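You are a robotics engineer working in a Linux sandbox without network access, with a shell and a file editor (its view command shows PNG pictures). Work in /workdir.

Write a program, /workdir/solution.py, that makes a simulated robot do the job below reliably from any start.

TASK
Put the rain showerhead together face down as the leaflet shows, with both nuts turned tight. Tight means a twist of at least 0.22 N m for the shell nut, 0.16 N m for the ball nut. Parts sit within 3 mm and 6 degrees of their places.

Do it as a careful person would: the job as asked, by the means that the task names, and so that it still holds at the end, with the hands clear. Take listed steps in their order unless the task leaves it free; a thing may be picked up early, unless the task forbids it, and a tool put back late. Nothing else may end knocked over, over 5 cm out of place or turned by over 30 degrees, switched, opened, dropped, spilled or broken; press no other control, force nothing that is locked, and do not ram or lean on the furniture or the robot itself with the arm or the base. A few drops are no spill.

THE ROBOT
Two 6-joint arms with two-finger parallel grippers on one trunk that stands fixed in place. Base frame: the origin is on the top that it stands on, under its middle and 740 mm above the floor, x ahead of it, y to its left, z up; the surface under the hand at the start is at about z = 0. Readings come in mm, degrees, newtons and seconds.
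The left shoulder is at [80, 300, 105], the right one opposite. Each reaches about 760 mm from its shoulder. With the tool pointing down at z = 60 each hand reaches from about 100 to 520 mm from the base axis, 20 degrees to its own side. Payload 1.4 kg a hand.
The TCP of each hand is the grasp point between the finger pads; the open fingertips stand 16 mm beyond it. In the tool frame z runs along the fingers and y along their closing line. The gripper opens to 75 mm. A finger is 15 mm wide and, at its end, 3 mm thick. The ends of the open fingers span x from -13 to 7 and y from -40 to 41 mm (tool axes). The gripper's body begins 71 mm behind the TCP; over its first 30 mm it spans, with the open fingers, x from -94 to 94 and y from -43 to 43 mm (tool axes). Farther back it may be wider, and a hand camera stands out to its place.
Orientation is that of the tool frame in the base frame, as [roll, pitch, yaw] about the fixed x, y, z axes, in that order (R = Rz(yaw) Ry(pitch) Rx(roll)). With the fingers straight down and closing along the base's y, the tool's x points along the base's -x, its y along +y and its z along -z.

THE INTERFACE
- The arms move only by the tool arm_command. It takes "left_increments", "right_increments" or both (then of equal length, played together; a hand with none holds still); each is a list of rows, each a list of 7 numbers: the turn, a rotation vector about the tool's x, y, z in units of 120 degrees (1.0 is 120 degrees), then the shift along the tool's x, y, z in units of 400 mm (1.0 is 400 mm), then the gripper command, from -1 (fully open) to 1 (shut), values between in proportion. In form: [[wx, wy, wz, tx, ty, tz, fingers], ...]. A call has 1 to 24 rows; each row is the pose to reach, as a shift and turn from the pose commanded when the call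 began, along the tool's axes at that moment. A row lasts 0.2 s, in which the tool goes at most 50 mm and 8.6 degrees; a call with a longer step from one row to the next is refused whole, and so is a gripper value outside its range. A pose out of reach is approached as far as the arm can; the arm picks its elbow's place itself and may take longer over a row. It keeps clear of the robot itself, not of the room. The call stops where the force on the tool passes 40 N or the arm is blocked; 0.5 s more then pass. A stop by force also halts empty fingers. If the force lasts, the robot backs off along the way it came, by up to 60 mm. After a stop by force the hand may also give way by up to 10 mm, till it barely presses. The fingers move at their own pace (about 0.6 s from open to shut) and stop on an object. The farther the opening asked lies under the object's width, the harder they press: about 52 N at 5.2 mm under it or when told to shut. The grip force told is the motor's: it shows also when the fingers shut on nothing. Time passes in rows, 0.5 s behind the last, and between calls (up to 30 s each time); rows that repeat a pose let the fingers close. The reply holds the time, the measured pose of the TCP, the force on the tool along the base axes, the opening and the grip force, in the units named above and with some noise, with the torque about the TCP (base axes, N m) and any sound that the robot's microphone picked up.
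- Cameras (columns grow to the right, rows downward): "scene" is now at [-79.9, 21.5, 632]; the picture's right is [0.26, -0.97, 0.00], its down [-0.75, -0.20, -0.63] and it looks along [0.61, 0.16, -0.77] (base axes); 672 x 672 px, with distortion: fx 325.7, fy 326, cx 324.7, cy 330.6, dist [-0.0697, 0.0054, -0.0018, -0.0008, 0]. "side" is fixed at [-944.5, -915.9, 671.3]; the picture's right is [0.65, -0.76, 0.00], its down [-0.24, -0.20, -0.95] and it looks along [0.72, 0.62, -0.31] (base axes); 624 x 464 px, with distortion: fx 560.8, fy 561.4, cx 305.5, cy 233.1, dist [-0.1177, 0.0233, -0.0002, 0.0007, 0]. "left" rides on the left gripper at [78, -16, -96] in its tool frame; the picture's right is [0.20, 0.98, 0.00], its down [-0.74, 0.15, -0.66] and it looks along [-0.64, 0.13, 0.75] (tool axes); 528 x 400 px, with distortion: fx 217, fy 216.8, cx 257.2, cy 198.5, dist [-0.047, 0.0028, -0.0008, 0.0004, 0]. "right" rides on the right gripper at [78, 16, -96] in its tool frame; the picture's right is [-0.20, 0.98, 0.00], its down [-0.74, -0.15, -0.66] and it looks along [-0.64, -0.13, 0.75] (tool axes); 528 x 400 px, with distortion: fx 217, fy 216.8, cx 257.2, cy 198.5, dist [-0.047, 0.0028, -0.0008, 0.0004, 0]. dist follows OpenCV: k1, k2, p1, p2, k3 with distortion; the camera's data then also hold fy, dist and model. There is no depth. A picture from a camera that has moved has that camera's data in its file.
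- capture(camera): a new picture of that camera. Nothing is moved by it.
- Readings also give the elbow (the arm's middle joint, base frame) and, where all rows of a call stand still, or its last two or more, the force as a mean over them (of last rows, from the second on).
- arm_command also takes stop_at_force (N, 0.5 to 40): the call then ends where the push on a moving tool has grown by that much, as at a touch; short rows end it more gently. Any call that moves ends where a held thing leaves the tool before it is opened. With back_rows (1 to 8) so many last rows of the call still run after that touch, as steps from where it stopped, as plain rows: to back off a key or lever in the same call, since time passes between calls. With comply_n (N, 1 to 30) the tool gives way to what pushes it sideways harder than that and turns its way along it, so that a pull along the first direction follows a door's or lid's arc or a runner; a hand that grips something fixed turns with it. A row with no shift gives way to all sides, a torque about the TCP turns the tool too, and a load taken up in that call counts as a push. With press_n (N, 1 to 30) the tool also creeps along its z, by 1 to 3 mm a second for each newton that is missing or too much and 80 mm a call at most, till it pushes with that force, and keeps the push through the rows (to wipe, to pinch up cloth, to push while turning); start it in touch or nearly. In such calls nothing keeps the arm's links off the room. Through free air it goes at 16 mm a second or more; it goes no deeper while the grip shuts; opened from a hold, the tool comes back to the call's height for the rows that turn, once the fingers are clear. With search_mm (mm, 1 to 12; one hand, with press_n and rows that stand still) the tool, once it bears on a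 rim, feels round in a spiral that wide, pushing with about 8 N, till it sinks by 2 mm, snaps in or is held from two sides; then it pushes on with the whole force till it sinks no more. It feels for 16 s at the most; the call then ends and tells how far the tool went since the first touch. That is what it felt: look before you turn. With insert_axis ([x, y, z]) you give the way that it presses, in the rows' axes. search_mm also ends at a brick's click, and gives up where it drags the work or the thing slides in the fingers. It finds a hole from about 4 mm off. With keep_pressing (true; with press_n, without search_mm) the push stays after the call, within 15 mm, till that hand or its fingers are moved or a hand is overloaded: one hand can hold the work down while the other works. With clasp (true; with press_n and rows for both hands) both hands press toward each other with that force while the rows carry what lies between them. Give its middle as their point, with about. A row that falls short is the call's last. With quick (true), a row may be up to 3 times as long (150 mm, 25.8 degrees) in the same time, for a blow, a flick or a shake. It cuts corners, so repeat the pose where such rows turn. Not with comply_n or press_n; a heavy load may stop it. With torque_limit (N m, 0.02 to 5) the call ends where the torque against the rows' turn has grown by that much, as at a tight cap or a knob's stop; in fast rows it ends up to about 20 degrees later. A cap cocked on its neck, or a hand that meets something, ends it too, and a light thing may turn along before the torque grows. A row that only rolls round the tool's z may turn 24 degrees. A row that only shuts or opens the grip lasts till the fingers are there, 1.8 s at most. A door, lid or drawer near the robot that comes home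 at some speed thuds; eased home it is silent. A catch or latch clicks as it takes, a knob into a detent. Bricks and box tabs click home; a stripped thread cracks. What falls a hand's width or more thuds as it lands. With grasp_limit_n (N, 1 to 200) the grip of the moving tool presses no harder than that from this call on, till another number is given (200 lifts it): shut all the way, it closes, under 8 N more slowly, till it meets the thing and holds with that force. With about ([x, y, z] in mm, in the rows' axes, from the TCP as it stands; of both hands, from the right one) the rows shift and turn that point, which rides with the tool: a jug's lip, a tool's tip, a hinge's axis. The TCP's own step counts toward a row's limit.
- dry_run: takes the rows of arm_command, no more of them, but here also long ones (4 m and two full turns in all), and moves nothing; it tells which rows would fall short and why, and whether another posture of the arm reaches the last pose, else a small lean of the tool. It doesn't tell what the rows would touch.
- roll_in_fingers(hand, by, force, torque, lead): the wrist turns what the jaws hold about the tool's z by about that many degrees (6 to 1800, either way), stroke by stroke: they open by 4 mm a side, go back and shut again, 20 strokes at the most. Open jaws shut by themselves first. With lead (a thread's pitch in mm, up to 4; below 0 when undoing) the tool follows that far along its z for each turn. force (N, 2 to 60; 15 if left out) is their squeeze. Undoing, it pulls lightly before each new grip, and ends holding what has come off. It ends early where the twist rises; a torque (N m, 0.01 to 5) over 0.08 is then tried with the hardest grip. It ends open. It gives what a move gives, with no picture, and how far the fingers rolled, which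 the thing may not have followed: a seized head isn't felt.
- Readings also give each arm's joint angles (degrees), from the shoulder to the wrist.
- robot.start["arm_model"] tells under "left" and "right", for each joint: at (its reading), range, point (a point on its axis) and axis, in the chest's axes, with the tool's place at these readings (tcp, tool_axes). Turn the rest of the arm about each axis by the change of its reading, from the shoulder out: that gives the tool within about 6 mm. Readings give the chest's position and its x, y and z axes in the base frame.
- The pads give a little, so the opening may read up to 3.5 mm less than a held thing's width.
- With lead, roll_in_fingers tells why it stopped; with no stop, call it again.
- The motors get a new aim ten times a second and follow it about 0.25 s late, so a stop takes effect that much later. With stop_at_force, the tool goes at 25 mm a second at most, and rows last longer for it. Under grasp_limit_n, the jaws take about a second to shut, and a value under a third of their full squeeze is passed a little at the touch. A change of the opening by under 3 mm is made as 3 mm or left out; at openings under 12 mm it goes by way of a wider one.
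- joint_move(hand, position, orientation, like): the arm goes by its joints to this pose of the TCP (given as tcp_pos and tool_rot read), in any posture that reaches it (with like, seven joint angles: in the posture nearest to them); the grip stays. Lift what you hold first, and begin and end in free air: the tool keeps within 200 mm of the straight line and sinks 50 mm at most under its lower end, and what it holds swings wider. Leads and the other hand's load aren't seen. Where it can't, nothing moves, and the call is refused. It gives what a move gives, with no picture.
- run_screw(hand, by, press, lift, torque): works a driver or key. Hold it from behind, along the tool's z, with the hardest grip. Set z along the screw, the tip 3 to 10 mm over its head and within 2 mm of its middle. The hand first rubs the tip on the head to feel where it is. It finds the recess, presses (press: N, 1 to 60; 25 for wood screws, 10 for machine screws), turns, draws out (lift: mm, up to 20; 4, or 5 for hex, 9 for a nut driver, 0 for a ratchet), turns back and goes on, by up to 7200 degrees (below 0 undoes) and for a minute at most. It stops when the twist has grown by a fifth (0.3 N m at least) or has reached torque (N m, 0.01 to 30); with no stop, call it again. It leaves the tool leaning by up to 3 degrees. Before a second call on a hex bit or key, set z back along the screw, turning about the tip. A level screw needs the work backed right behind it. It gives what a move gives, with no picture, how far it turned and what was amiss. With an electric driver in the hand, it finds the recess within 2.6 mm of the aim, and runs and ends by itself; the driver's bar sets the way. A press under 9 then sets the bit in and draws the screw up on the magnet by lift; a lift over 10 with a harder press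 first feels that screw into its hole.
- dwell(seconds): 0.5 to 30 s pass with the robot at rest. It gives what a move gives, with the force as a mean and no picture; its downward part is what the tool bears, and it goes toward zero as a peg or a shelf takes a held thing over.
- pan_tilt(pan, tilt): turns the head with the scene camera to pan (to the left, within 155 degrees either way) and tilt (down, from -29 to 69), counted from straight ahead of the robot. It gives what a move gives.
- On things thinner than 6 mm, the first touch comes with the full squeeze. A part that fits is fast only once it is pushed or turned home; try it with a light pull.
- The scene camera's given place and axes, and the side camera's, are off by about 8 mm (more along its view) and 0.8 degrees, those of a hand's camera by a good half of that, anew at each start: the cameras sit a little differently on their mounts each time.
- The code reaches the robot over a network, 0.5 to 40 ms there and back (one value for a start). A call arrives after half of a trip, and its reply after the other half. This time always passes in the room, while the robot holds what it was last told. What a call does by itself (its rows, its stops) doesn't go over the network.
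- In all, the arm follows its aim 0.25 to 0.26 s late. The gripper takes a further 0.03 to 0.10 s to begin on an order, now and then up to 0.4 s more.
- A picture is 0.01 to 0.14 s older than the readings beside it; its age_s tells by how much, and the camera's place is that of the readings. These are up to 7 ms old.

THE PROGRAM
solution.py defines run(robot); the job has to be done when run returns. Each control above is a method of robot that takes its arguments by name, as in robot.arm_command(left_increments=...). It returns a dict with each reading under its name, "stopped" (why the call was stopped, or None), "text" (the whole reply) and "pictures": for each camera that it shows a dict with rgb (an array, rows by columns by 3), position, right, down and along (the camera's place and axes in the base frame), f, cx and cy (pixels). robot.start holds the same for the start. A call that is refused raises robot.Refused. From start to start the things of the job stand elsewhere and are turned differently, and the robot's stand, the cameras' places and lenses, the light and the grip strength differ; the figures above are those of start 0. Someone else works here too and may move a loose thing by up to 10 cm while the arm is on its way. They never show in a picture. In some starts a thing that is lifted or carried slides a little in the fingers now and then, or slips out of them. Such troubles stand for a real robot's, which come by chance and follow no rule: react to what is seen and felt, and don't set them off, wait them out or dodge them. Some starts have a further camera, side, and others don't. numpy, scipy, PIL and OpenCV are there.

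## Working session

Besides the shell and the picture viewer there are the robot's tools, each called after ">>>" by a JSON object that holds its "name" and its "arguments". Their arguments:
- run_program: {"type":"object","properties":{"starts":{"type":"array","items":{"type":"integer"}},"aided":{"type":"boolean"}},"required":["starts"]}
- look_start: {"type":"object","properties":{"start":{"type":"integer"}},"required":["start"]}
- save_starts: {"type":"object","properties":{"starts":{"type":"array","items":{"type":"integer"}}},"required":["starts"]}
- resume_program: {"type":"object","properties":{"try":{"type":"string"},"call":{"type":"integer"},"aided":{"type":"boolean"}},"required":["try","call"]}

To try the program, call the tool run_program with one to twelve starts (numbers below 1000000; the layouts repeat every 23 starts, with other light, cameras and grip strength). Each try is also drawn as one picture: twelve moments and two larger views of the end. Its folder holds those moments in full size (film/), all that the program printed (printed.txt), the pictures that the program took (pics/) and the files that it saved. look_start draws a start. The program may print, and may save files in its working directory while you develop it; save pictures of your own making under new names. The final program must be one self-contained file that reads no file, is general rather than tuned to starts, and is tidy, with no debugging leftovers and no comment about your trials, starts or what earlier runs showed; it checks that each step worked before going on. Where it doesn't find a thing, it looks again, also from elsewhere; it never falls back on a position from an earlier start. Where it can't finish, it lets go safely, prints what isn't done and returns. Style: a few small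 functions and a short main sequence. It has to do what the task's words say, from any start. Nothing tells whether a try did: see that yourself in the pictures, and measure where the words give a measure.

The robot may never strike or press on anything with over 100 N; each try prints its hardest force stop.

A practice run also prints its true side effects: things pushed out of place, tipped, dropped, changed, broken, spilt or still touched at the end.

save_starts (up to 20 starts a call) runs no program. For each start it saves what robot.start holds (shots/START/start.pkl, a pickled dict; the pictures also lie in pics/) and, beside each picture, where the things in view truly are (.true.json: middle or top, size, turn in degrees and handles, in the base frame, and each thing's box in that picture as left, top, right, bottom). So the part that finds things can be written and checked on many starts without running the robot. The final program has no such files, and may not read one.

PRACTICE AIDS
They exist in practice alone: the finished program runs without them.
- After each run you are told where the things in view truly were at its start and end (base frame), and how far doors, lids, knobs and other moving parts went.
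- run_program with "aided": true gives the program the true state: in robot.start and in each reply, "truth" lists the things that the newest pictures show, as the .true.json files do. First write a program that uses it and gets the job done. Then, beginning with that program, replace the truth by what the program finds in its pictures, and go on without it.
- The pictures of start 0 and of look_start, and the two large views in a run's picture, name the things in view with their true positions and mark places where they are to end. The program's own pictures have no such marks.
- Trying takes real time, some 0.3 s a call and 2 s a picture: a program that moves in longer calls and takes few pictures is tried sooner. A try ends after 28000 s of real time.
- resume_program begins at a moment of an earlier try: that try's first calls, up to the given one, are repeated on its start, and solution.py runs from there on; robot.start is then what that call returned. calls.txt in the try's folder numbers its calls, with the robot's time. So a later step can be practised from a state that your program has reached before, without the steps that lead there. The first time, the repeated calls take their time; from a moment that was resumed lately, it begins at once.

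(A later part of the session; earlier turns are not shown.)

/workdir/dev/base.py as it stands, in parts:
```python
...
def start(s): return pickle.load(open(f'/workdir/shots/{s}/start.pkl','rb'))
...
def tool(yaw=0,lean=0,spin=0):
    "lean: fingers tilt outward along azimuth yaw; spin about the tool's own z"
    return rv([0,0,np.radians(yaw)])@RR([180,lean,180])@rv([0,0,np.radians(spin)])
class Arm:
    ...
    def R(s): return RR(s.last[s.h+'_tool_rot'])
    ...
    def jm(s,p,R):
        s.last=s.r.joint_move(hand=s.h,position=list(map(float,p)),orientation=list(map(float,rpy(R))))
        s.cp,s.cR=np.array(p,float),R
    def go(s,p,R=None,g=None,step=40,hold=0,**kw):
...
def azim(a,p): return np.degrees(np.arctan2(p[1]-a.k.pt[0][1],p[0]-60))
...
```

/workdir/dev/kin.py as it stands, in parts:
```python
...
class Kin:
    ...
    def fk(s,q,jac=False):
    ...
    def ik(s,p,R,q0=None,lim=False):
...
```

View /workdir/m1.png

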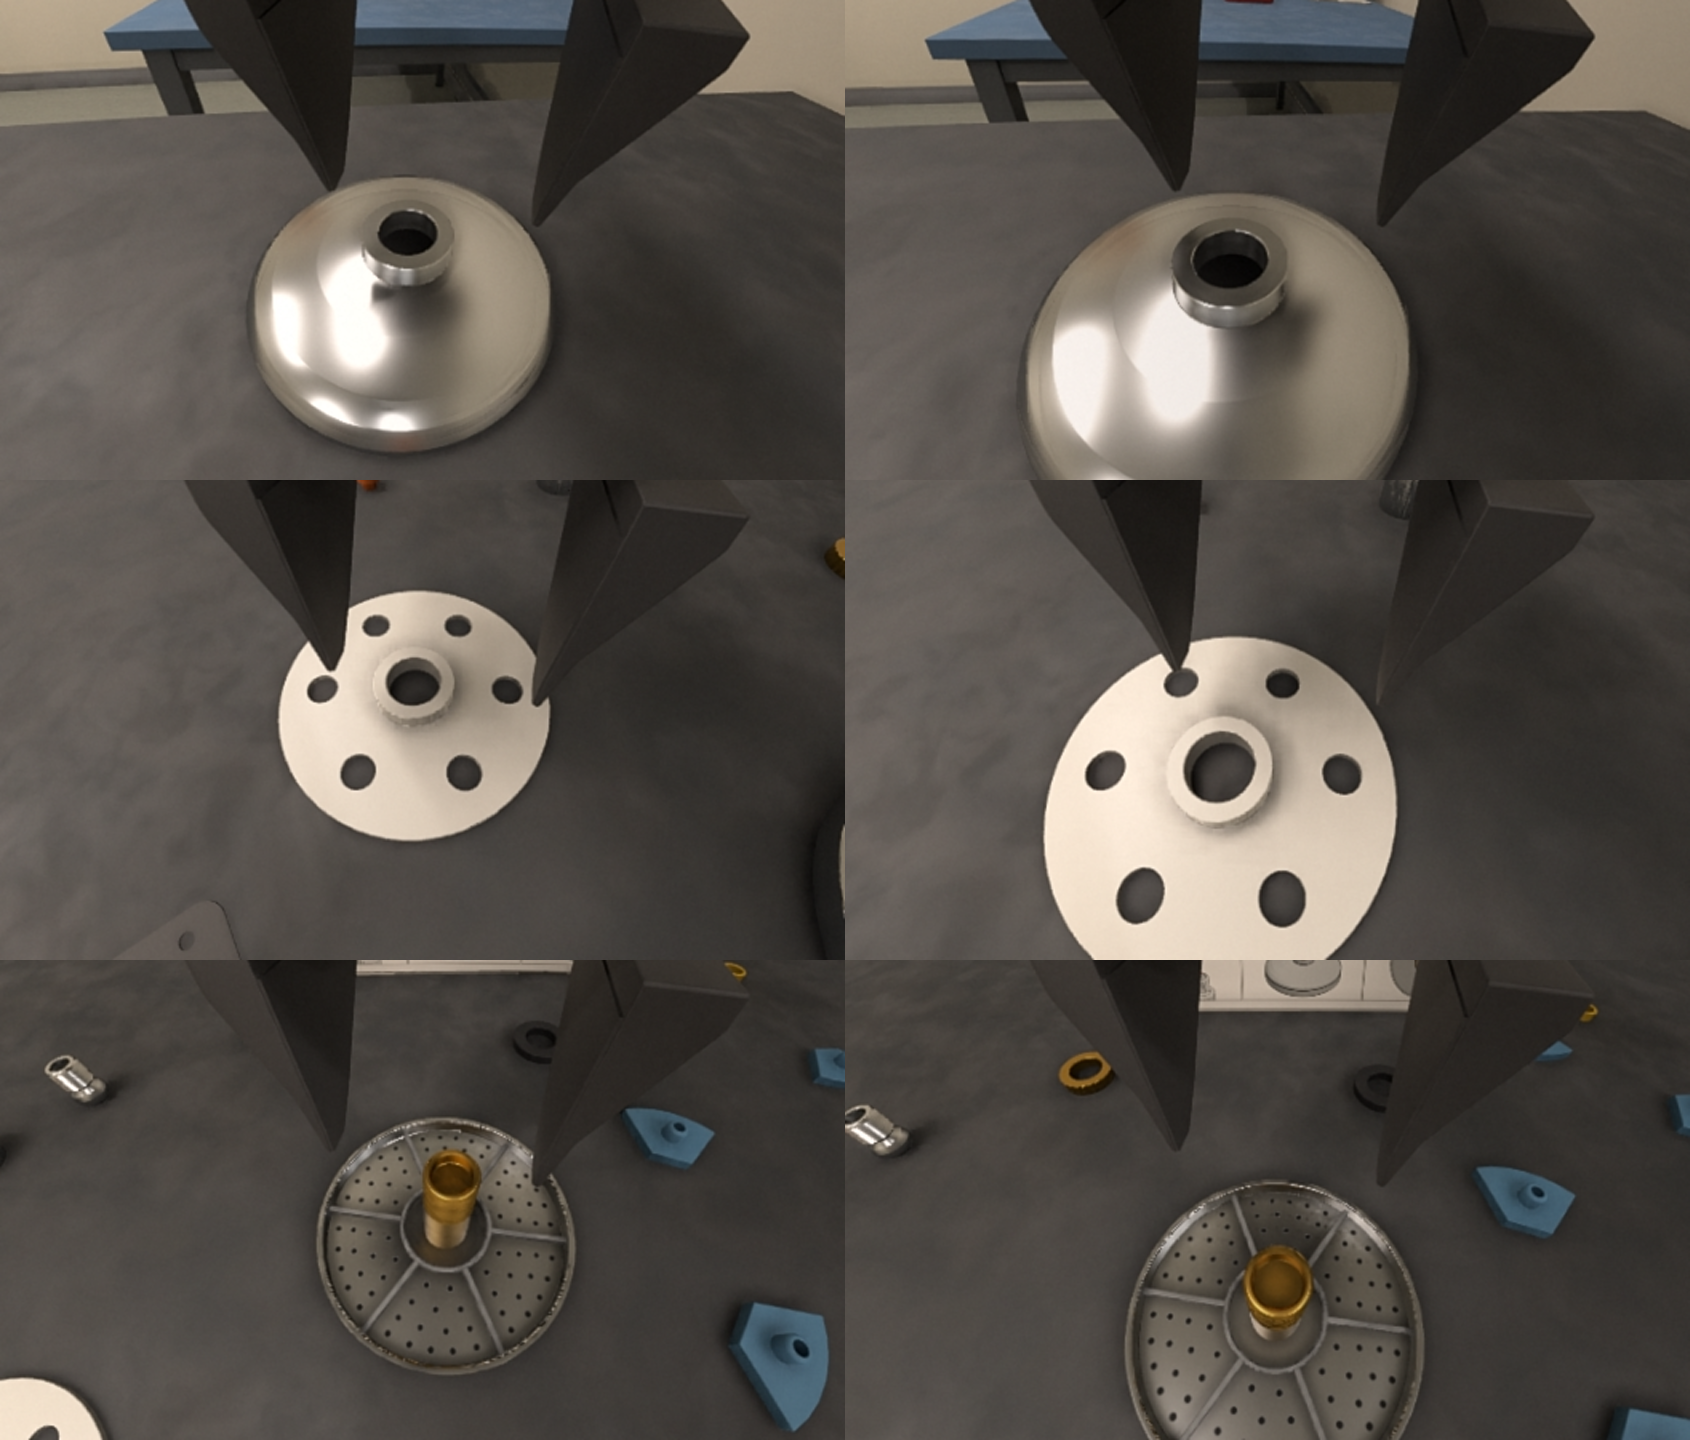

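View /workdir/m2.png

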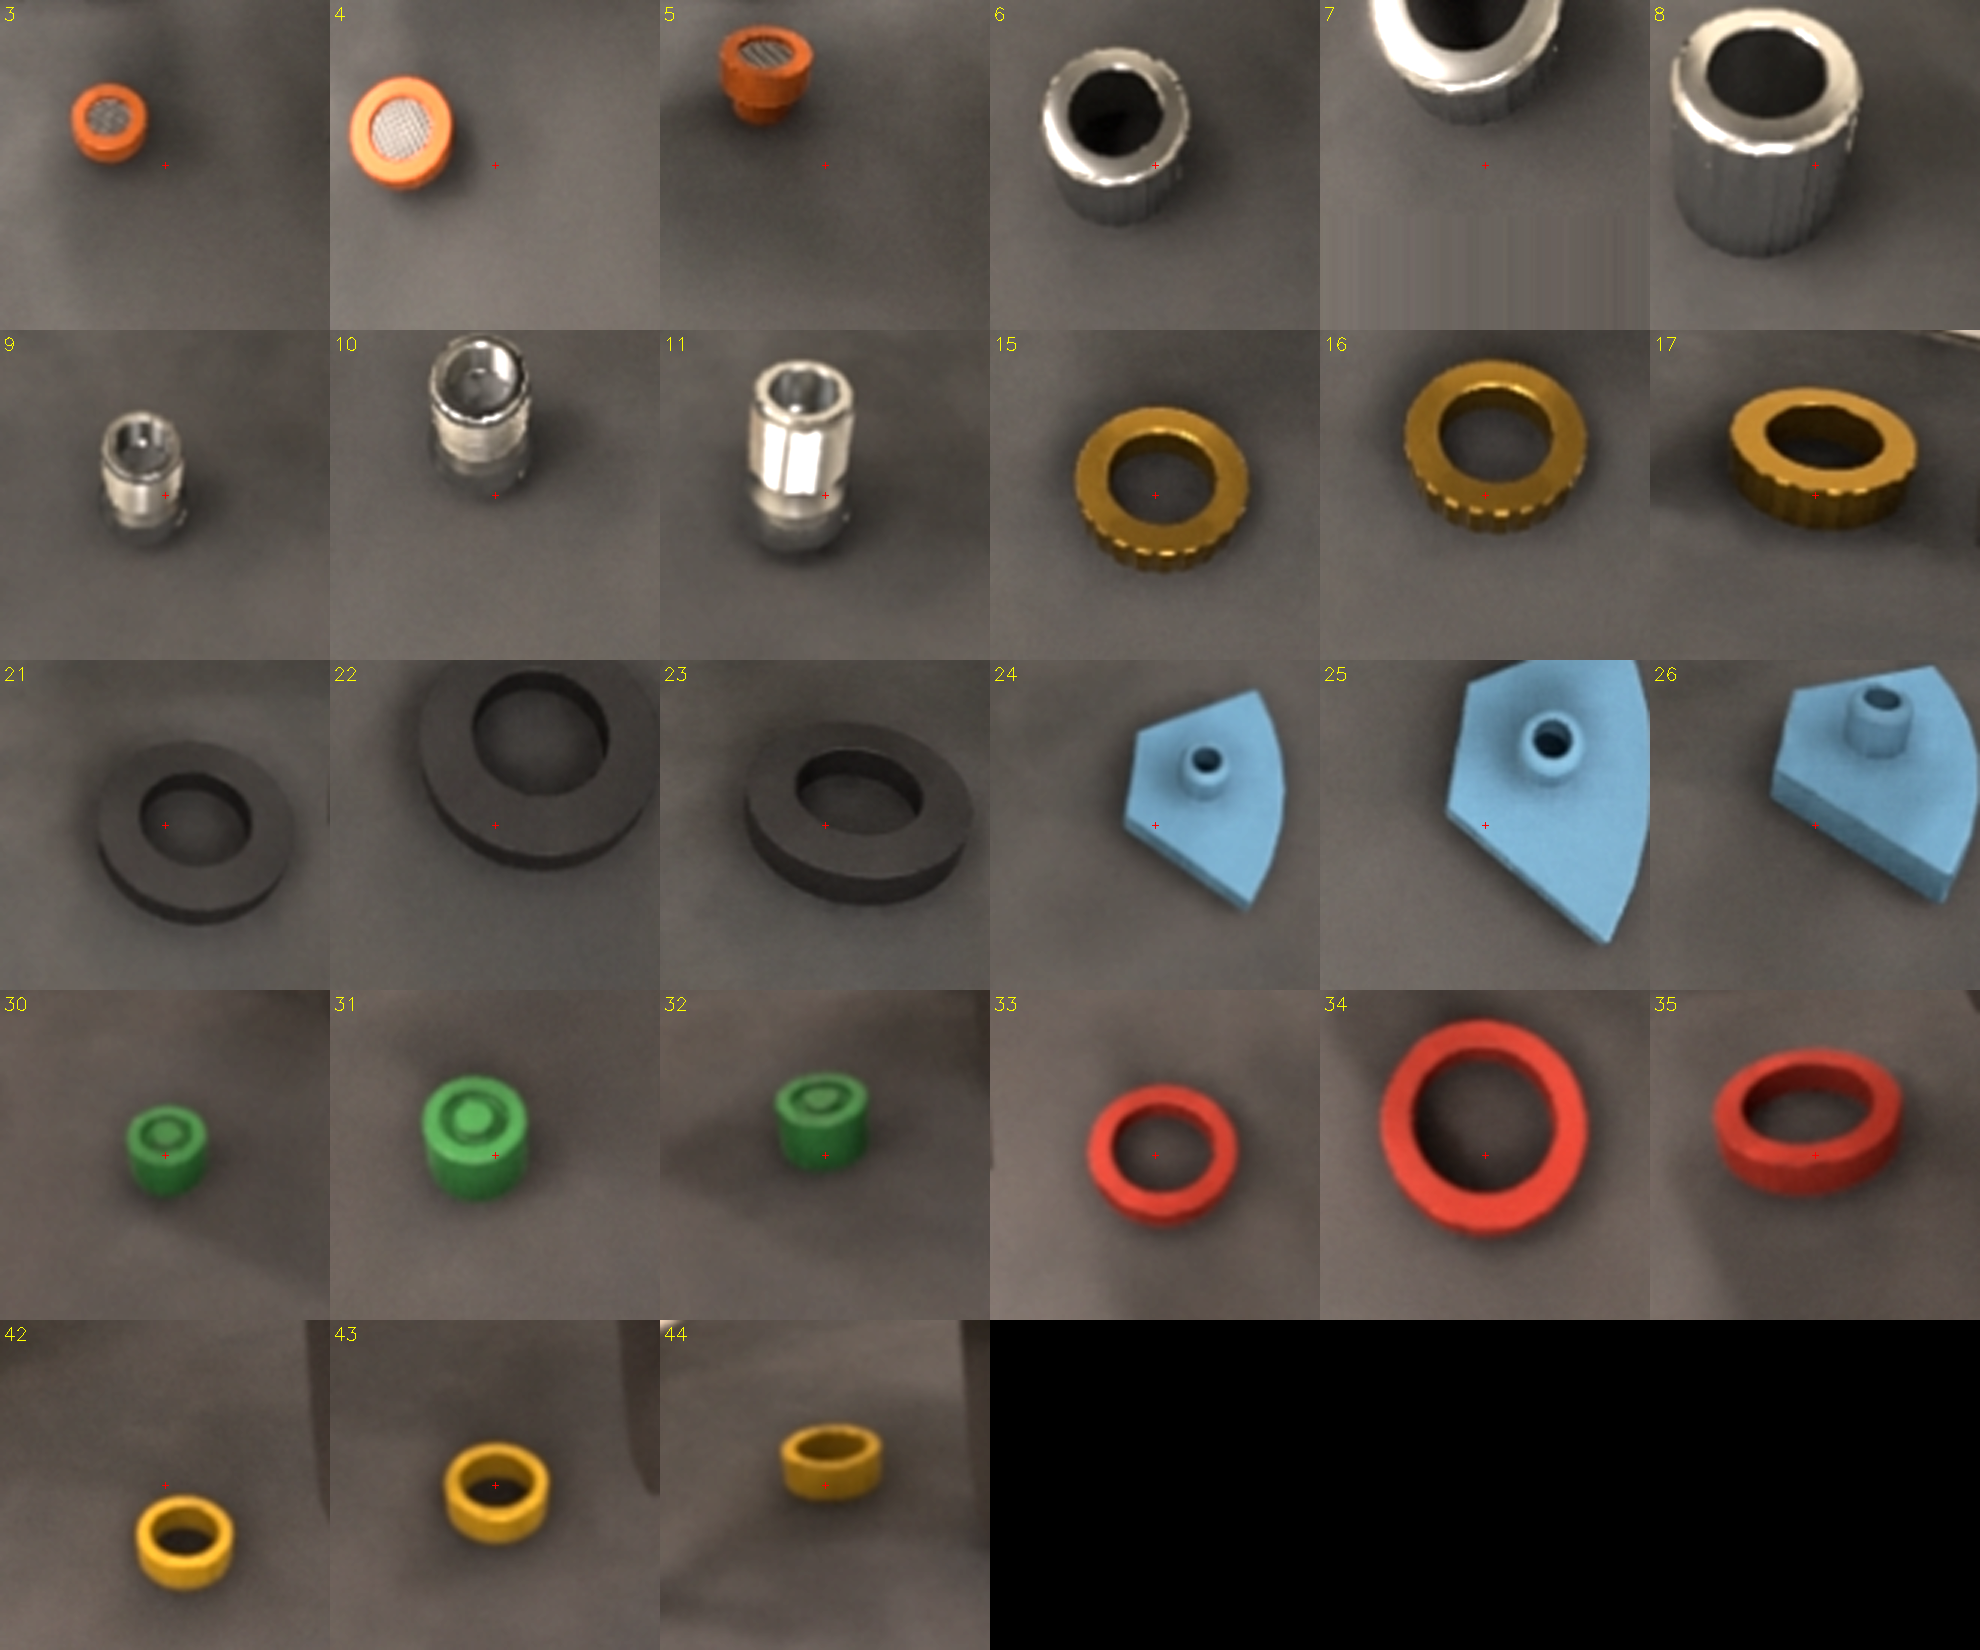

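```bash
cd /workdir; cat > solution.py <<'E'
import sys; sys.path.insert(0,'/workdir/dev')
from base import *
def run(robot):
    a=Arm(robot,'left'); out=[]; t0=time.time()
    for p,l,sp in (([380,300,100],10,0),([280,250,110],0,40),([560,420,100],30,0)):
        p=np.array(p,float); R=tool(azim(a,p),l,sp)
        a.jm(p,R)
        q0,_=a.k.ik(p,R,a.q)
        amp=np.array([1.8,-2.2,2.2,-3,2.5,2.5])
        seq=list(np.linspace(0,1,13))+list(np.linspace(1,-1,41))+list(np.linspace(-1,1,41))+[0,-1,0,1,1,1,0]
        for s in seq:
            qc=q0+amp*s
            r=a.go(*a.k.fk(qc))
            out.append(dict(qc=qc,q=a.q,p=a.p,R=a.R,F=a.F,M=r['left_moment'],t=r['clock'],stop=r['stopped']))
    print(time.time()-t0,len(out))
    pickle.dump((out,{k:v for k,v in robot.start.items() if k!='pictures'}),open('fr.pkl','wb'))
E
```

```text
(no output)
```

>>> {"name": "run_program", "arguments": {"starts": [2,11]}}

```text
start 2: the program ran to its end; ended at 228 s after 309 calls; force stops 0; side effects: none; picture: runs/006_start2/film.png
truly, at the start (base frame, mm): face plate middle [421.0, -174.0, 38.0], turned -58.0 degrees; nozzle pad middle [394.0, -339.0, 10.0], turned -171.0 degrees; nozzle pad middle [218.0, -267.0, 10.0], turned -56.0 degrees; nozzle pad middle [348.0, -641.0, 10.0], turned 177.0 degrees; nozzle pad middle [448.0, -426.0, 10.0], turned -6.0 degrees; nozzle pad middle [643.0, -585.0, 10.0], turned 163.0 degrees; nozzle pad middle [479.0, -548.0, 10.0], turned -82.0 degrees; jet ring middle [282.0, -498.0, 4.0], turned -83.0 degrees; spreader disc middle [186.0, 81.0, 7.0], turned -148.0 degrees; stem seal middle [580.0, -326.0, 4.0], turned -156.0 degrees; back shell middle [408.0, 136.0, 17.0], turned 178.0 degrees;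 flow limiter middle [215.0, -405.0, 6.0], turned 3.0 degrees; ball seat middle [550.0, -451.0, 5.0], turned 145.0 degrees; ball joint middle [185.0, -144.0, 20.0], turned 115.0 degrees; inlet strainer middle [439.0, -1.0, 8.0], turned 158.0 degrees; shell nut middle [511.0, 11.0, 5.0], turned 8.0 degrees
truly, at the end (base frame, mm): face plate middle [421.0, -174.0, 38.0], turned -58.0 degrees; nozzle pad middle [394.0, -339.0, 10.0], turned -171.0 degrees; nozzle pad middle [218.0, -267.0, 10.0], turned -56.0 degrees; nozzle pad middle [348.0, -641.0, 10.0], turned 177.0 degrees; nozzle pad middle [448.0, -426.0, 10.0], turned -6.0 degrees; nozzle pad middle [643.0, -585.0, 10.0], turned 163.0 degrees; nozzle pad middle [479.0, -548.0, 10.0], turned -82.0 degrees; jet ring middle [282.0, -498.0, 4.0], turned -83.0 degrees; spreader disc middle [186.0, 81.0, 7.0], turned -148.0 degrees; stem seal middle [580.0, -326.0, 4.0], turned -156.0 degrees; back shell middle [408.0, 136.0, 17.0], turned 178.0 degrees; flow limiter middle [215.0, -405.0, 6.0], turned 3.0 degrees; ball seat middle [550.0, -451.0, 5.0], turned 145.0 degrees; ball joint middle [185.0, -144.0, 20.0], turned 115.0 degrees; inlet strainer middle [439.0, -1.0, 8.0], turned 158.0 degrees; shell nut middle [511.0, 11.0, 5.0], turned 8.0 degrees
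125.27724981307983 306

start 11: the program ran to its end; ended at 222 s after 309 calls; force stops 0; side effects: none; picture: runs/006_start11/film.png
truly, at the start (base frame, mm): face plate middle [327.0, -167.0, 38.0], turned 9.0 degrees; nozzle pad middle [516.0, -254.0, 10.0], turned -161.0 degrees; nozzle pad middle [226.0, -382.0, 10.0], turned -5.0 degrees; nozzle pad middle [538.0, -583.0, 10.0], turned -90.0 degrees; nozzle pad middle [459.0, -387.0, 10.0], turned -168.0 degrees; nozzle pad middle [379.0, -310.0, 10.0], turned 89.0 degrees; nozzle pad middle [302.0, -578.0, 10.0], turned -83.0 degrees; jet ring middle [322.0, -476.0, 4.0], turned 6.0 degrees; spreader disc middle [140.0, -115.0, 7.0], turned -87.0 degrees; stem seal middle [437.0, -504.0, 4.0], turned -3.0 degrees; back shell middle [472.0, 200.0, 17.0], turned -68.0 degrees; flow limiter middle [544.0, -165.0, 6.0], turned -157.0 degrees; ball seat middle [529.0, -333.0, 5.0], turned -50.0 degrees; ball joint middle [463.0, -87.0, 20.0], turned 4.0 degrees; inlet strainer middle [191.0, 296.0, 8.0], turned 55.0 degrees; shell nut middle [361.0, 21.0, 5.0], turned 168.0 degrees
truly, at the end (base frame, mm): face plate middle [327.0, -167.0, 38.0], turned 9.0 degrees; nozzle pad middle [516.0, -254.0, 10.0], turned -161.0 degrees; nozzle pad middle [226.0, -382.0, 10.0], turned -5.0 degrees; nozzle pad middle [538.0, -583.0, 10.0], turned -90.0 degrees; nozzle pad middle [459.0, -387.0, 10.0], turned -168.0 degrees; nozzle pad middle [379.0, -310.0, 10.0], turned 89.0 degrees; nozzle pad middle [302.0, -578.0, 10.0], turned -83.0 degrees; jet ring middle [322.0, -476.0, 4.0], turned 6.0 degrees; spreader disc middle [140.0, -115.0, 7.0], turned -87.0 degrees; stem seal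 middle [437.0, -504.0, 4.0], turned -3.0 degrees; back shell middle [472.0, 200.0, 17.0], turned -68.0 degrees; flow limiter middle [544.0, -165.0, 6.0], turned -157.0 degrees; ball seat middle [529.0, -333.0, 5.0], turned -50.0 degrees; ball joint middle [463.0, -87.0, 20.0], turned 4.0 degrees; inlet strainer middle [191.0, 296.0, 8.0], turned 55.0 degrees; shell nut middle [361.0, 21.0, 5.0], turned 168.0 degrees
122.19395160675049 306
```

```bash
cd /workdir; ls -la --time-style=full-iso solution.py runs/006*/fr.pkl; python3 -c "import matplotlib; print(matplotlib.__version__)"; cat > dev/plot.py <<'E'
import numpy as np, cv2
COL=[(255,80,0),(0,0,255),(0,160,0),(200,0,200),(0,160,200),(90,90,90)]
def plot(series,title='',w=600,h=260,dots=True,lines=True):
    im=np.full((h,w,3),255,np.uint8)
    xs=np.concatenate([s[0] for s in series]); ys=np.concatenate([s[1] for s in series])
    x0,x1,y0,y1=xs.min(),xs.max(),np.nanmin(ys),np.nanmax(ys); y1+=1e-9;x1+=1e-9
    f=lambda x,y:(int(45+(x-x0)/(x1-x0)*(w-55)),int(h-20-(y-y0)/(y1-y0)*(h-40)))
    def ticks(a,b):
        st=10**np.floor(np.log10((b-a)/3)); st*= 1 if (b-a)/st<8 else 2 if (b-a)/st<16 else 5
        return np.arange(np.ceil(a/st),np.floor(b/st)+1)*st
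    for y in ticks(y0,y1): cv2.line(im,f(x0,y),f(x1,y),(220,220,220)); cv2.putText(im,f'{y:.3g}',(2,f(x0,y)[1]+4),0,.38,(0,0,0))
    for x in ticks(x0,x1): cv2.line(im,f(x,y0),f(x,y1),(220,220,220)); cv2.putText(im,f'{x:.3g}',(f(x,y0)[0]-8,h-5),0,.38,(0,0,0))
    for (x,y),c in zip(series,COL*5):
        P=[f(a,b) for a,b in zip(x,y) if np.isfinite(b)]
        if lines: cv2.polylines(im,[np.array(P)],False,c,1,cv2.LINE_AA)
        if dots: [cv2.circle(im,p,2,c,-1) for p in P]
    cv2.putText(im,title,(50,13),0,.45,(0,0,0)); return im
def grid(ims,n):
    ims=list(ims)
    while len(ims)%n: ims.append(ims[0]*0)
    return np.vstack([np.hstack(ims[i:i+n]) for i in range(0,len(ims),n)])
E
cd dev; python3 -c "
from base import *; from plot import *
ims=[]
O=[pickle.load(open(f'../runs/006_start{s}/fr.pkl','rb'))[0] for s in (2,11)]
for j in range(6):
  for o in O:
    qc=np.array([d['qc'][j] for d in o]); q=np.array([d['q'][j] for d in o]); b=np.repeat(qc[::102],102); x=np.arange(len(q))
    ims.append(plot([(x,qc-b),(x,q-b)],f'J{j}',w=950,h=230))
cv2.imwrite('../m1.png',grid(ims,2))"
```

```text
-rw-r--r-- 1 agent agent 134896 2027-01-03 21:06:55.353113195 +0000 runs/006_start11/fr.pkl
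-rw-r--r-- 1 agent agent 134892 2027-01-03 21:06:58.865113343 +0000 runs/006_start2/fr.pkl
-rw-r--r-- 1 agent agent    789 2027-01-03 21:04:29.721107052 +0000 solution.pyTraceback (most recent call last):
  File "<string>", line 1, in <module>
    import matplotlib; print(matplotlib.__version__)
    ^^^^^^^^^^^^^^^^^
ModuleNotFoundError: No module named 'matplotlib'
```

View /workdir/m1.png

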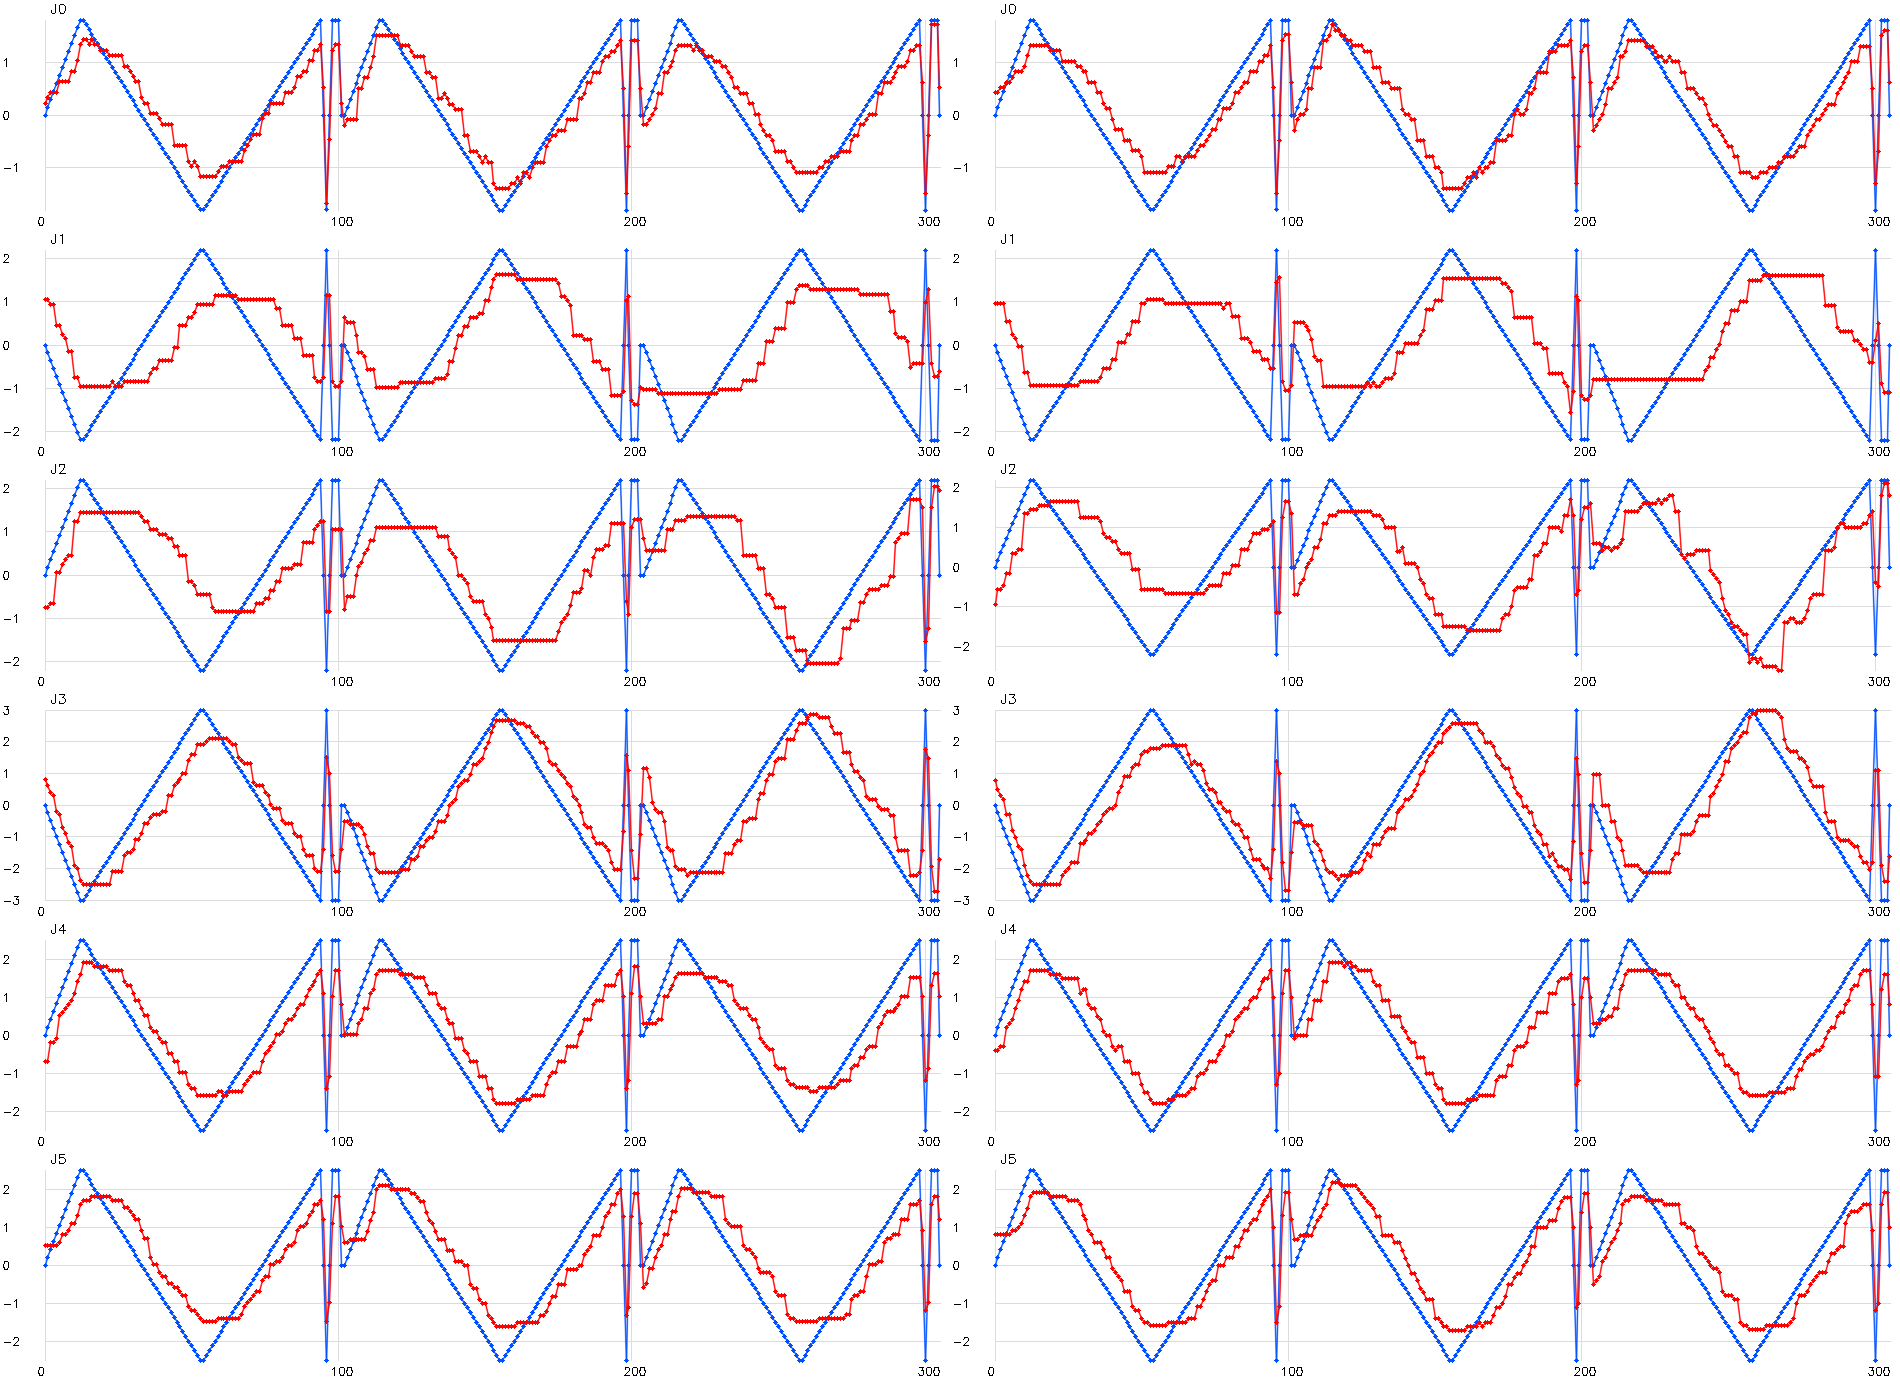

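```bash
cd /workdir/dev; cat >> base.py <<'E'
def finq(k,q,p,R):
    pp,Rr,J,_=k.fk(q,True)
    W=np.r_[[1/.1]*3,[1/np.radians(.05)]*3]
    A=np.vstack([J*W[:,None],np.eye(6)/np.radians(.035)])
    b=np.r_[W*np.r_[p-pp,Rot.from_matrix(R@Rr.T).as_rotvec()],np.zeros(6)]
    return q+np.degrees(np.linalg.lstsq(A,b,rcond=None)[0])
E
python3 -c "
from base import *; from plot import *
np.set_printoptions(precision=3,suppress=True,linewidth=150)
ims=[]
o,st=pickle.load(open(f'../runs/006_start2/fr.pkl','rb'))
k=Kin(st,'left')
E=np.array([np.r_[d['p']-k.fk(d['q'])[0],Rot.from_matrix(d['R']@k.fk(d['q'])[1].T).as_rotvec(degrees=True)] for d in o])
for i in range(3): print(E[i*102:i*102+102].mean(0),E[i*102:i*102+102].std(0))
q=np.array([finq(k,d['q'],d['p'],d['R']) for d in o]); qc=np.array([d['qc'] for d in o])
tau=np.array([k.fk(d['q'],True)[2].T@np.r_[d['F']/1000,d['M']] for d in o])
for j in range(6):
    ims.append(plot([((qc-q)[i*102:i*102+102,j],tau[i*102:i*102+102,j]) for i in range(3)],f'J{j} tau vs err',w=600,h=230,lines=False))
    ims.append(plot([(np.arange(95),q[i*102:i*102+95,j]-qc[i*102,j]) for i in range(2)],f'J{j}',w=1200,h=230))
cv2.imwrite('../m1.png',np.vstack([np.hstack(ims[i:i+2]) for i in range(0,12,2)]))
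print(np.diff([d['t'] for d in o])[:20])
"
```

```text
[-0.001  0.173 -0.088 -0.002  0.012  0.013] [0.206 0.204 0.262 0.04  0.06  0.049]
[-0.024  0.108 -0.014 -0.006  0.     0.003] [0.219 0.156 0.196 0.044 0.057 0.051]
[-0.021  0.177 -0.047 -0.015  0.009  0.   ] [0.2   0.273 0.285 0.039 0.053 0.052]
[0.8 0.7 0.7 0.8 0.7 0.7 0.7 0.8 0.7 0.9 0.7 0.7 0.7 0.8 0.7 0.7 0.8 0.7 0.7 0.8]
```

View /workdir/m1.png

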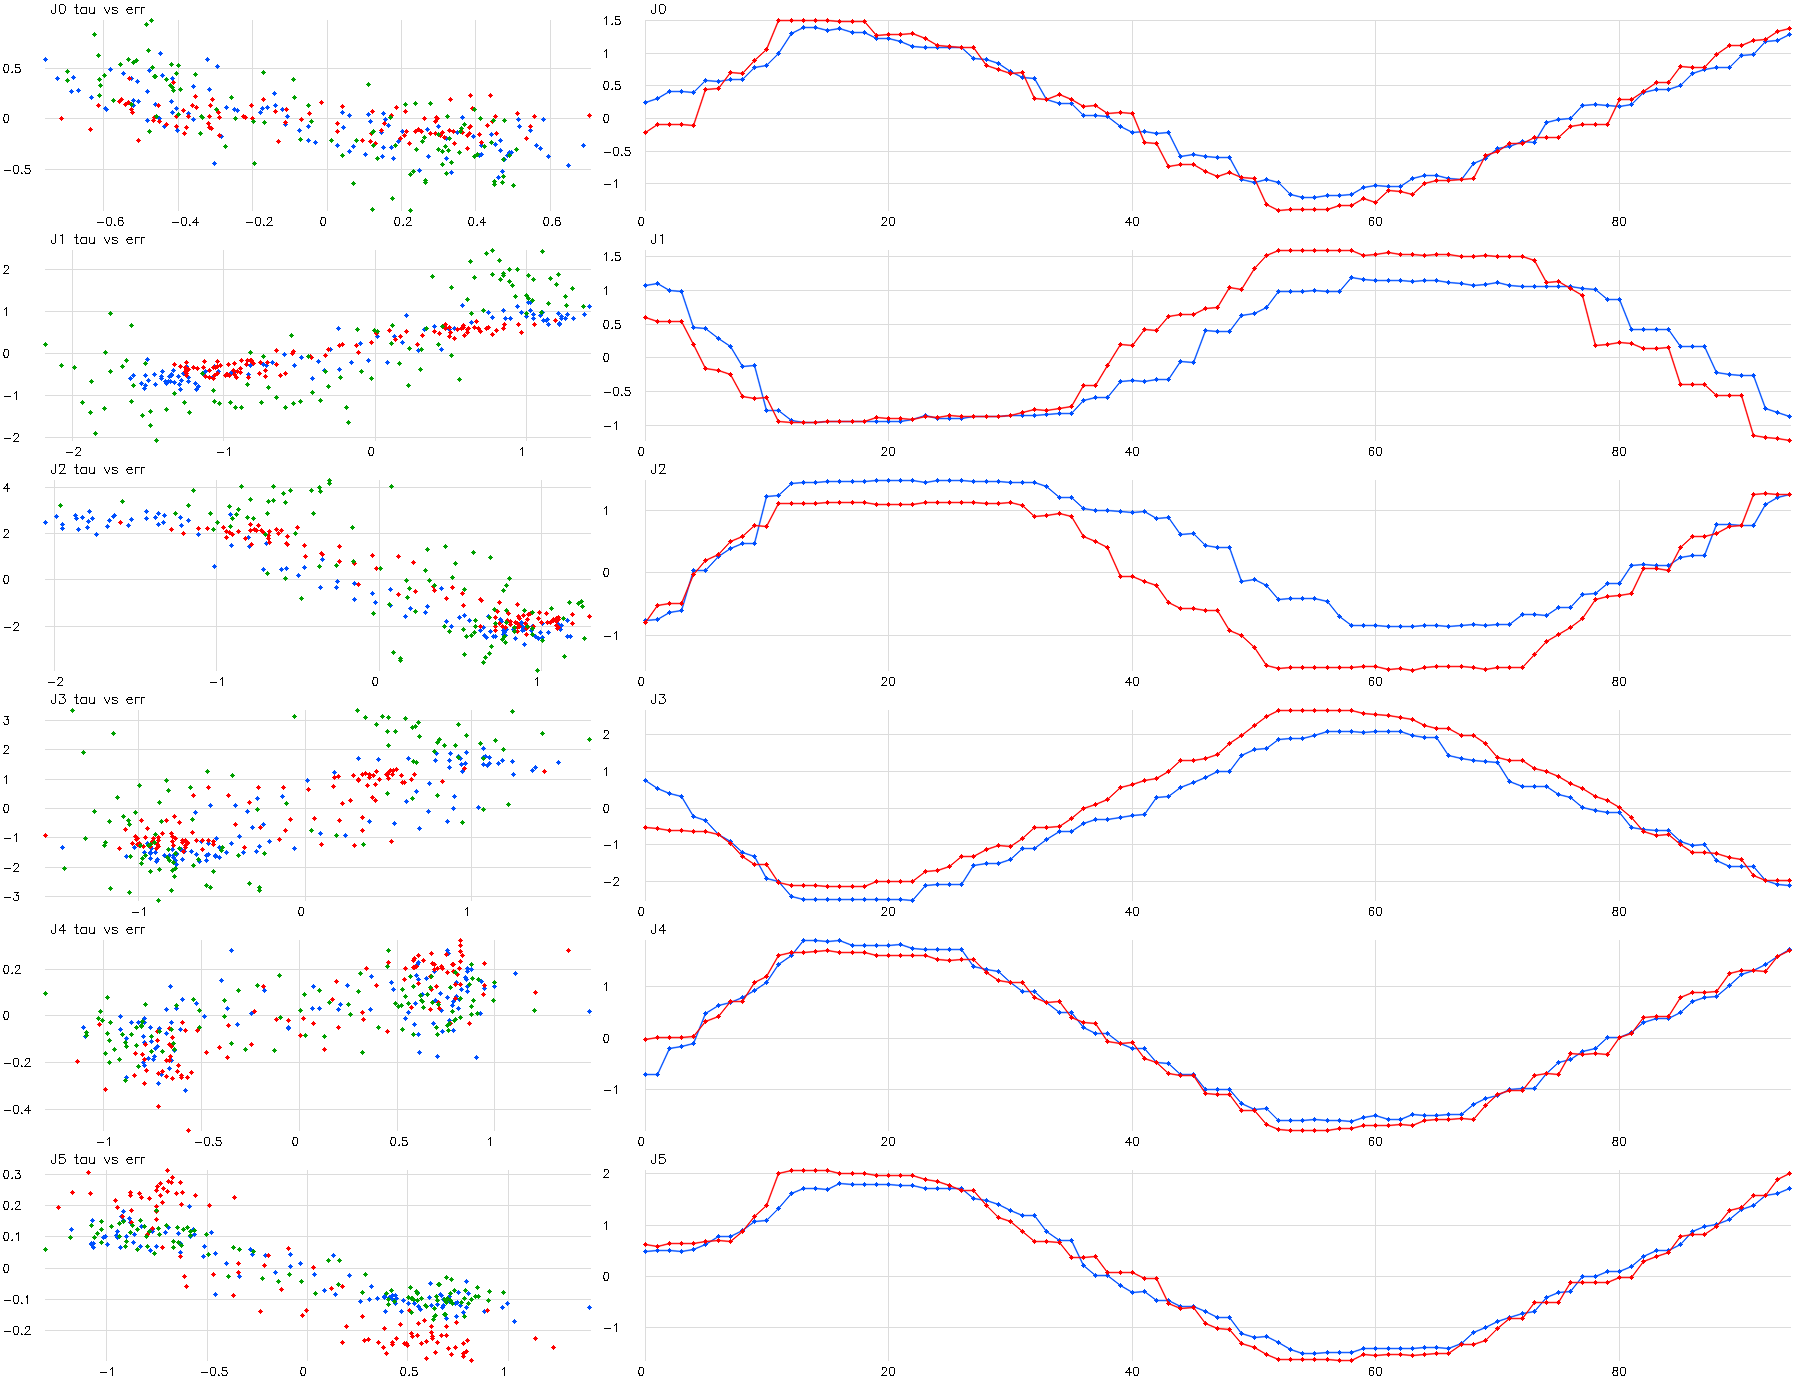

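```bash
cd /workdir/dev; python3 -c "
from base import *; from plot import *
np.set_printoptions(precision=3,suppress=True,linewidth=150)
ims=[]
o,st=pickle.load(open(f'../runs/006_start2/fr.pkl','rb'))
k=Kin(st,'left')
q=np.array([finq(k,d['q'],d['p'],d['R']) for d in o]); qc=np.array([d['qc'] for d in o])
F=np.array([d['F'] for d in o]); M=np.array([d['M'] for d in o])
Js=np.array([k.fk(d['q'],True)[2]*np.r_[[.001]*3,[1]*3][:,None] for d in o])
e=np.radians(q-qc)
A=np.array([np.linalg.inv(J.T)*ee for J,ee in zip(Js,e)])
for sl in (slice(0,102),slice(102,204),slice(204,306)):
    n=102
    X=np.c_[A[sl,:3].reshape(-1,6),np.tile(np.eye(3),(n,1))]; c=np.linalg.lstsq(X,F[sl].ravel(),rcond=None)[0]; print(c,(X@c-F[sl].ravel()).reshape(-1,3).std(0))
W=A@np.array([80,80,80,10,10,10]); x=np.arange(306)
for i in range(3): ims.append(plot([(x,F[:,i]),(x,W[:,i])],f'F{i}',w=1800,h=200))
for i in range(3): ims.append(plot([(x,M[:,i]),(x,W[:,3+i]*.1)],f'M{i}',w=1800,h=150))
cv2.imwrite('../m1.png',grid(ims,1))
"
```

```text
[ 13.252  48.064  28.13   10.529 -13.125  19.542   0.34    0.228   0.281] [1.287 0.576 0.773]
[20.141 39.53  52.372 -2.06  -3.664 11.572 -0.637  0.482 -0.738] [1.183 0.733 0.746]
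[36.834 60.995 17.695  3.589 11.869  4.748 -1.87  -0.344 -0.559] [3.261 0.918 1.612]
```

View /workdir/m1.png

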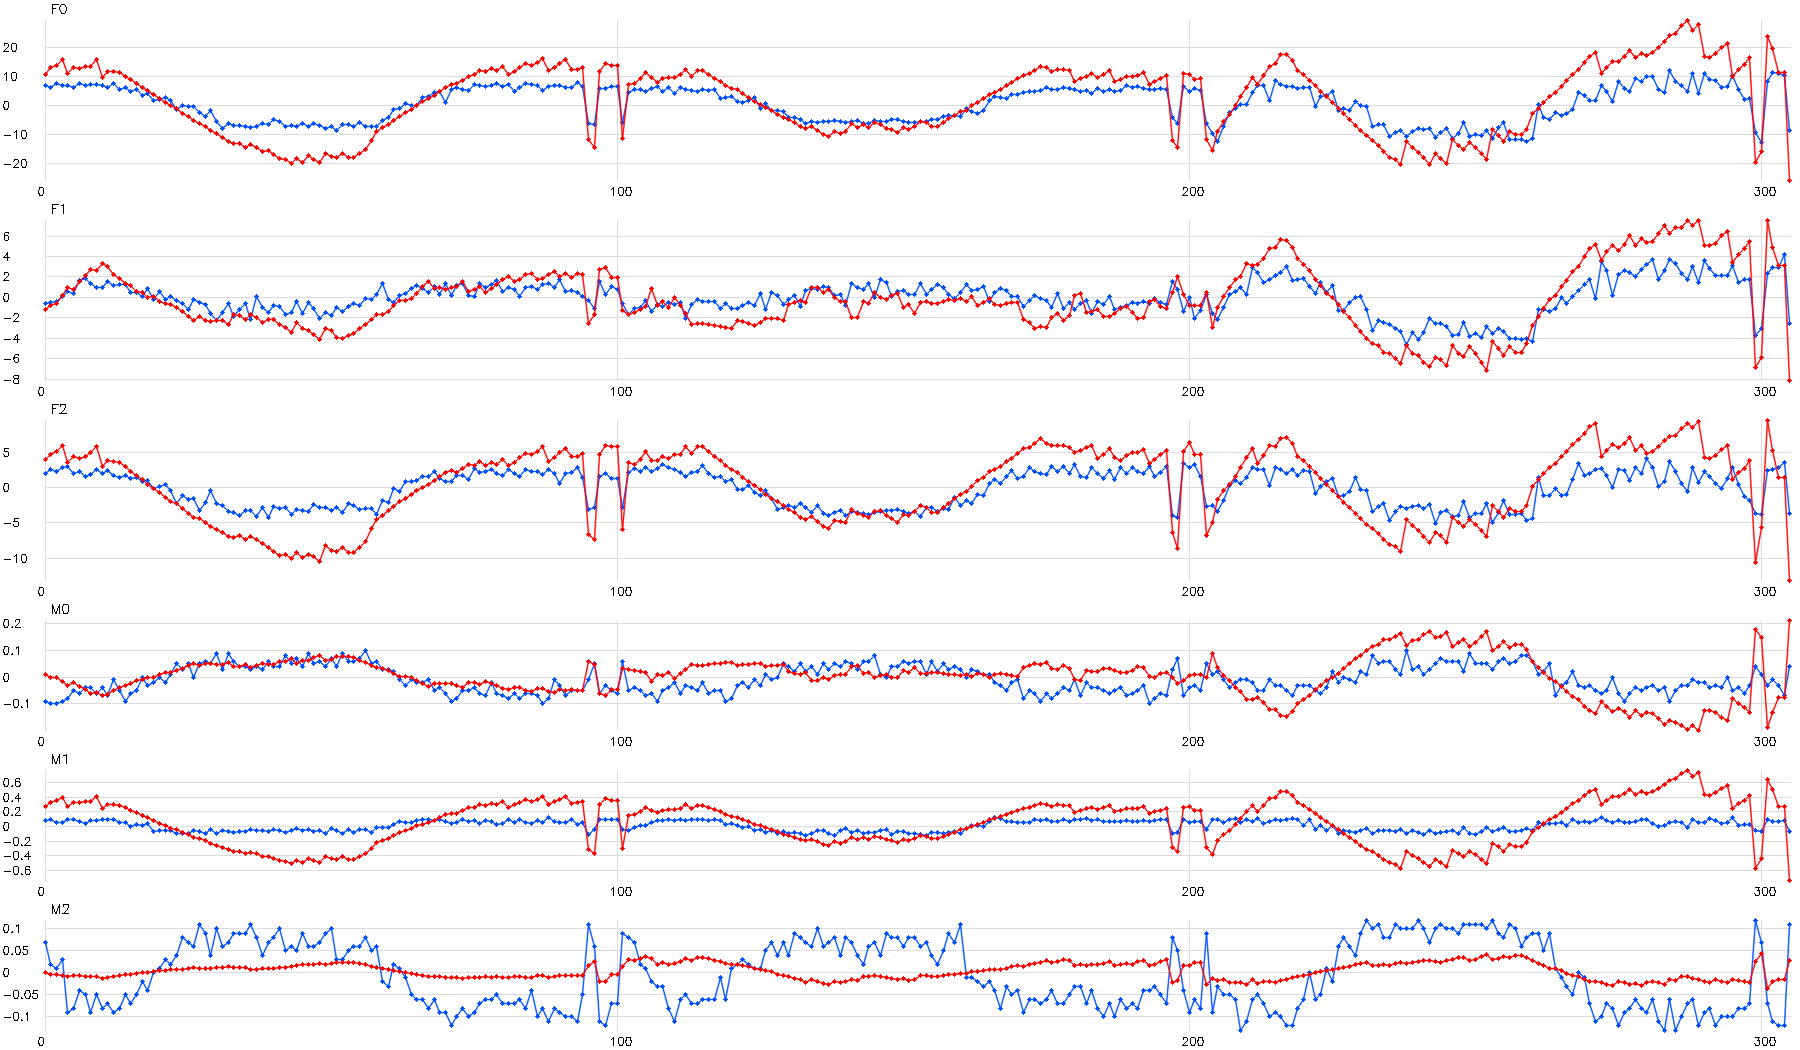

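```bash
cd /workdir; cat > solution.py <<'E'
import sys; sys.path.insert(0,'/workdir/dev')
from base import *
def run(robot):
    a=Arm(robot,'left'); out=[]; t0=time.time()
    p=np.array([380,300,100.]); R=tool(azim(a,p),10,0)
    a.jm(p,R)
    q0,_=a.k.ik(p,R,a.q)
    def play(qs,tag):
        rows=[]
        for q in qs:
            p,R=a.k.fk(q)
            rows.append(list(np.r_[Rot.from_matrix(a.cR.T@R).as_rotvec(degrees=True)/120,a.cR.T@(p-a.cp)/400,-1]))
        a.last=r=robot.arm_command(left_increments=rows); a.cp,a.cR=p,R
        out.append(dict(tag=tag,qc=qs[-1],qs=qs,q=a.q,p=a.p,R=a.R,F=a.F,M=r['left_moment'],t=r['clock'],stop=r['stopped']))
    q0=a.q.copy()
    play([q0],'centre')
    for i in range(15): play([q0]*3,'still')
    for i in range(30): play([q0+.02*(-1)**i]*3,'tiny')
    for i in range(30): play([q0+.2*(-1)**i]*3,'small')
    for i in range(30): play([q0+.2*(-1)**i,q0,q0,q0],'return')
    for j in (0,1,3):
        for s in list(np.linspace(0,2.5,26))+[-.5,0]:
            play([q0+np.eye(6)[j]*s]*3,f'ramp{j}')
    print(time.time()-t0,len(out))
    pickle.dump((out,{k:v for k,v in robot.start.items() if k!='pictures'}),open('fr.pkl','wb'))
E
```

```text
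(no output)
```

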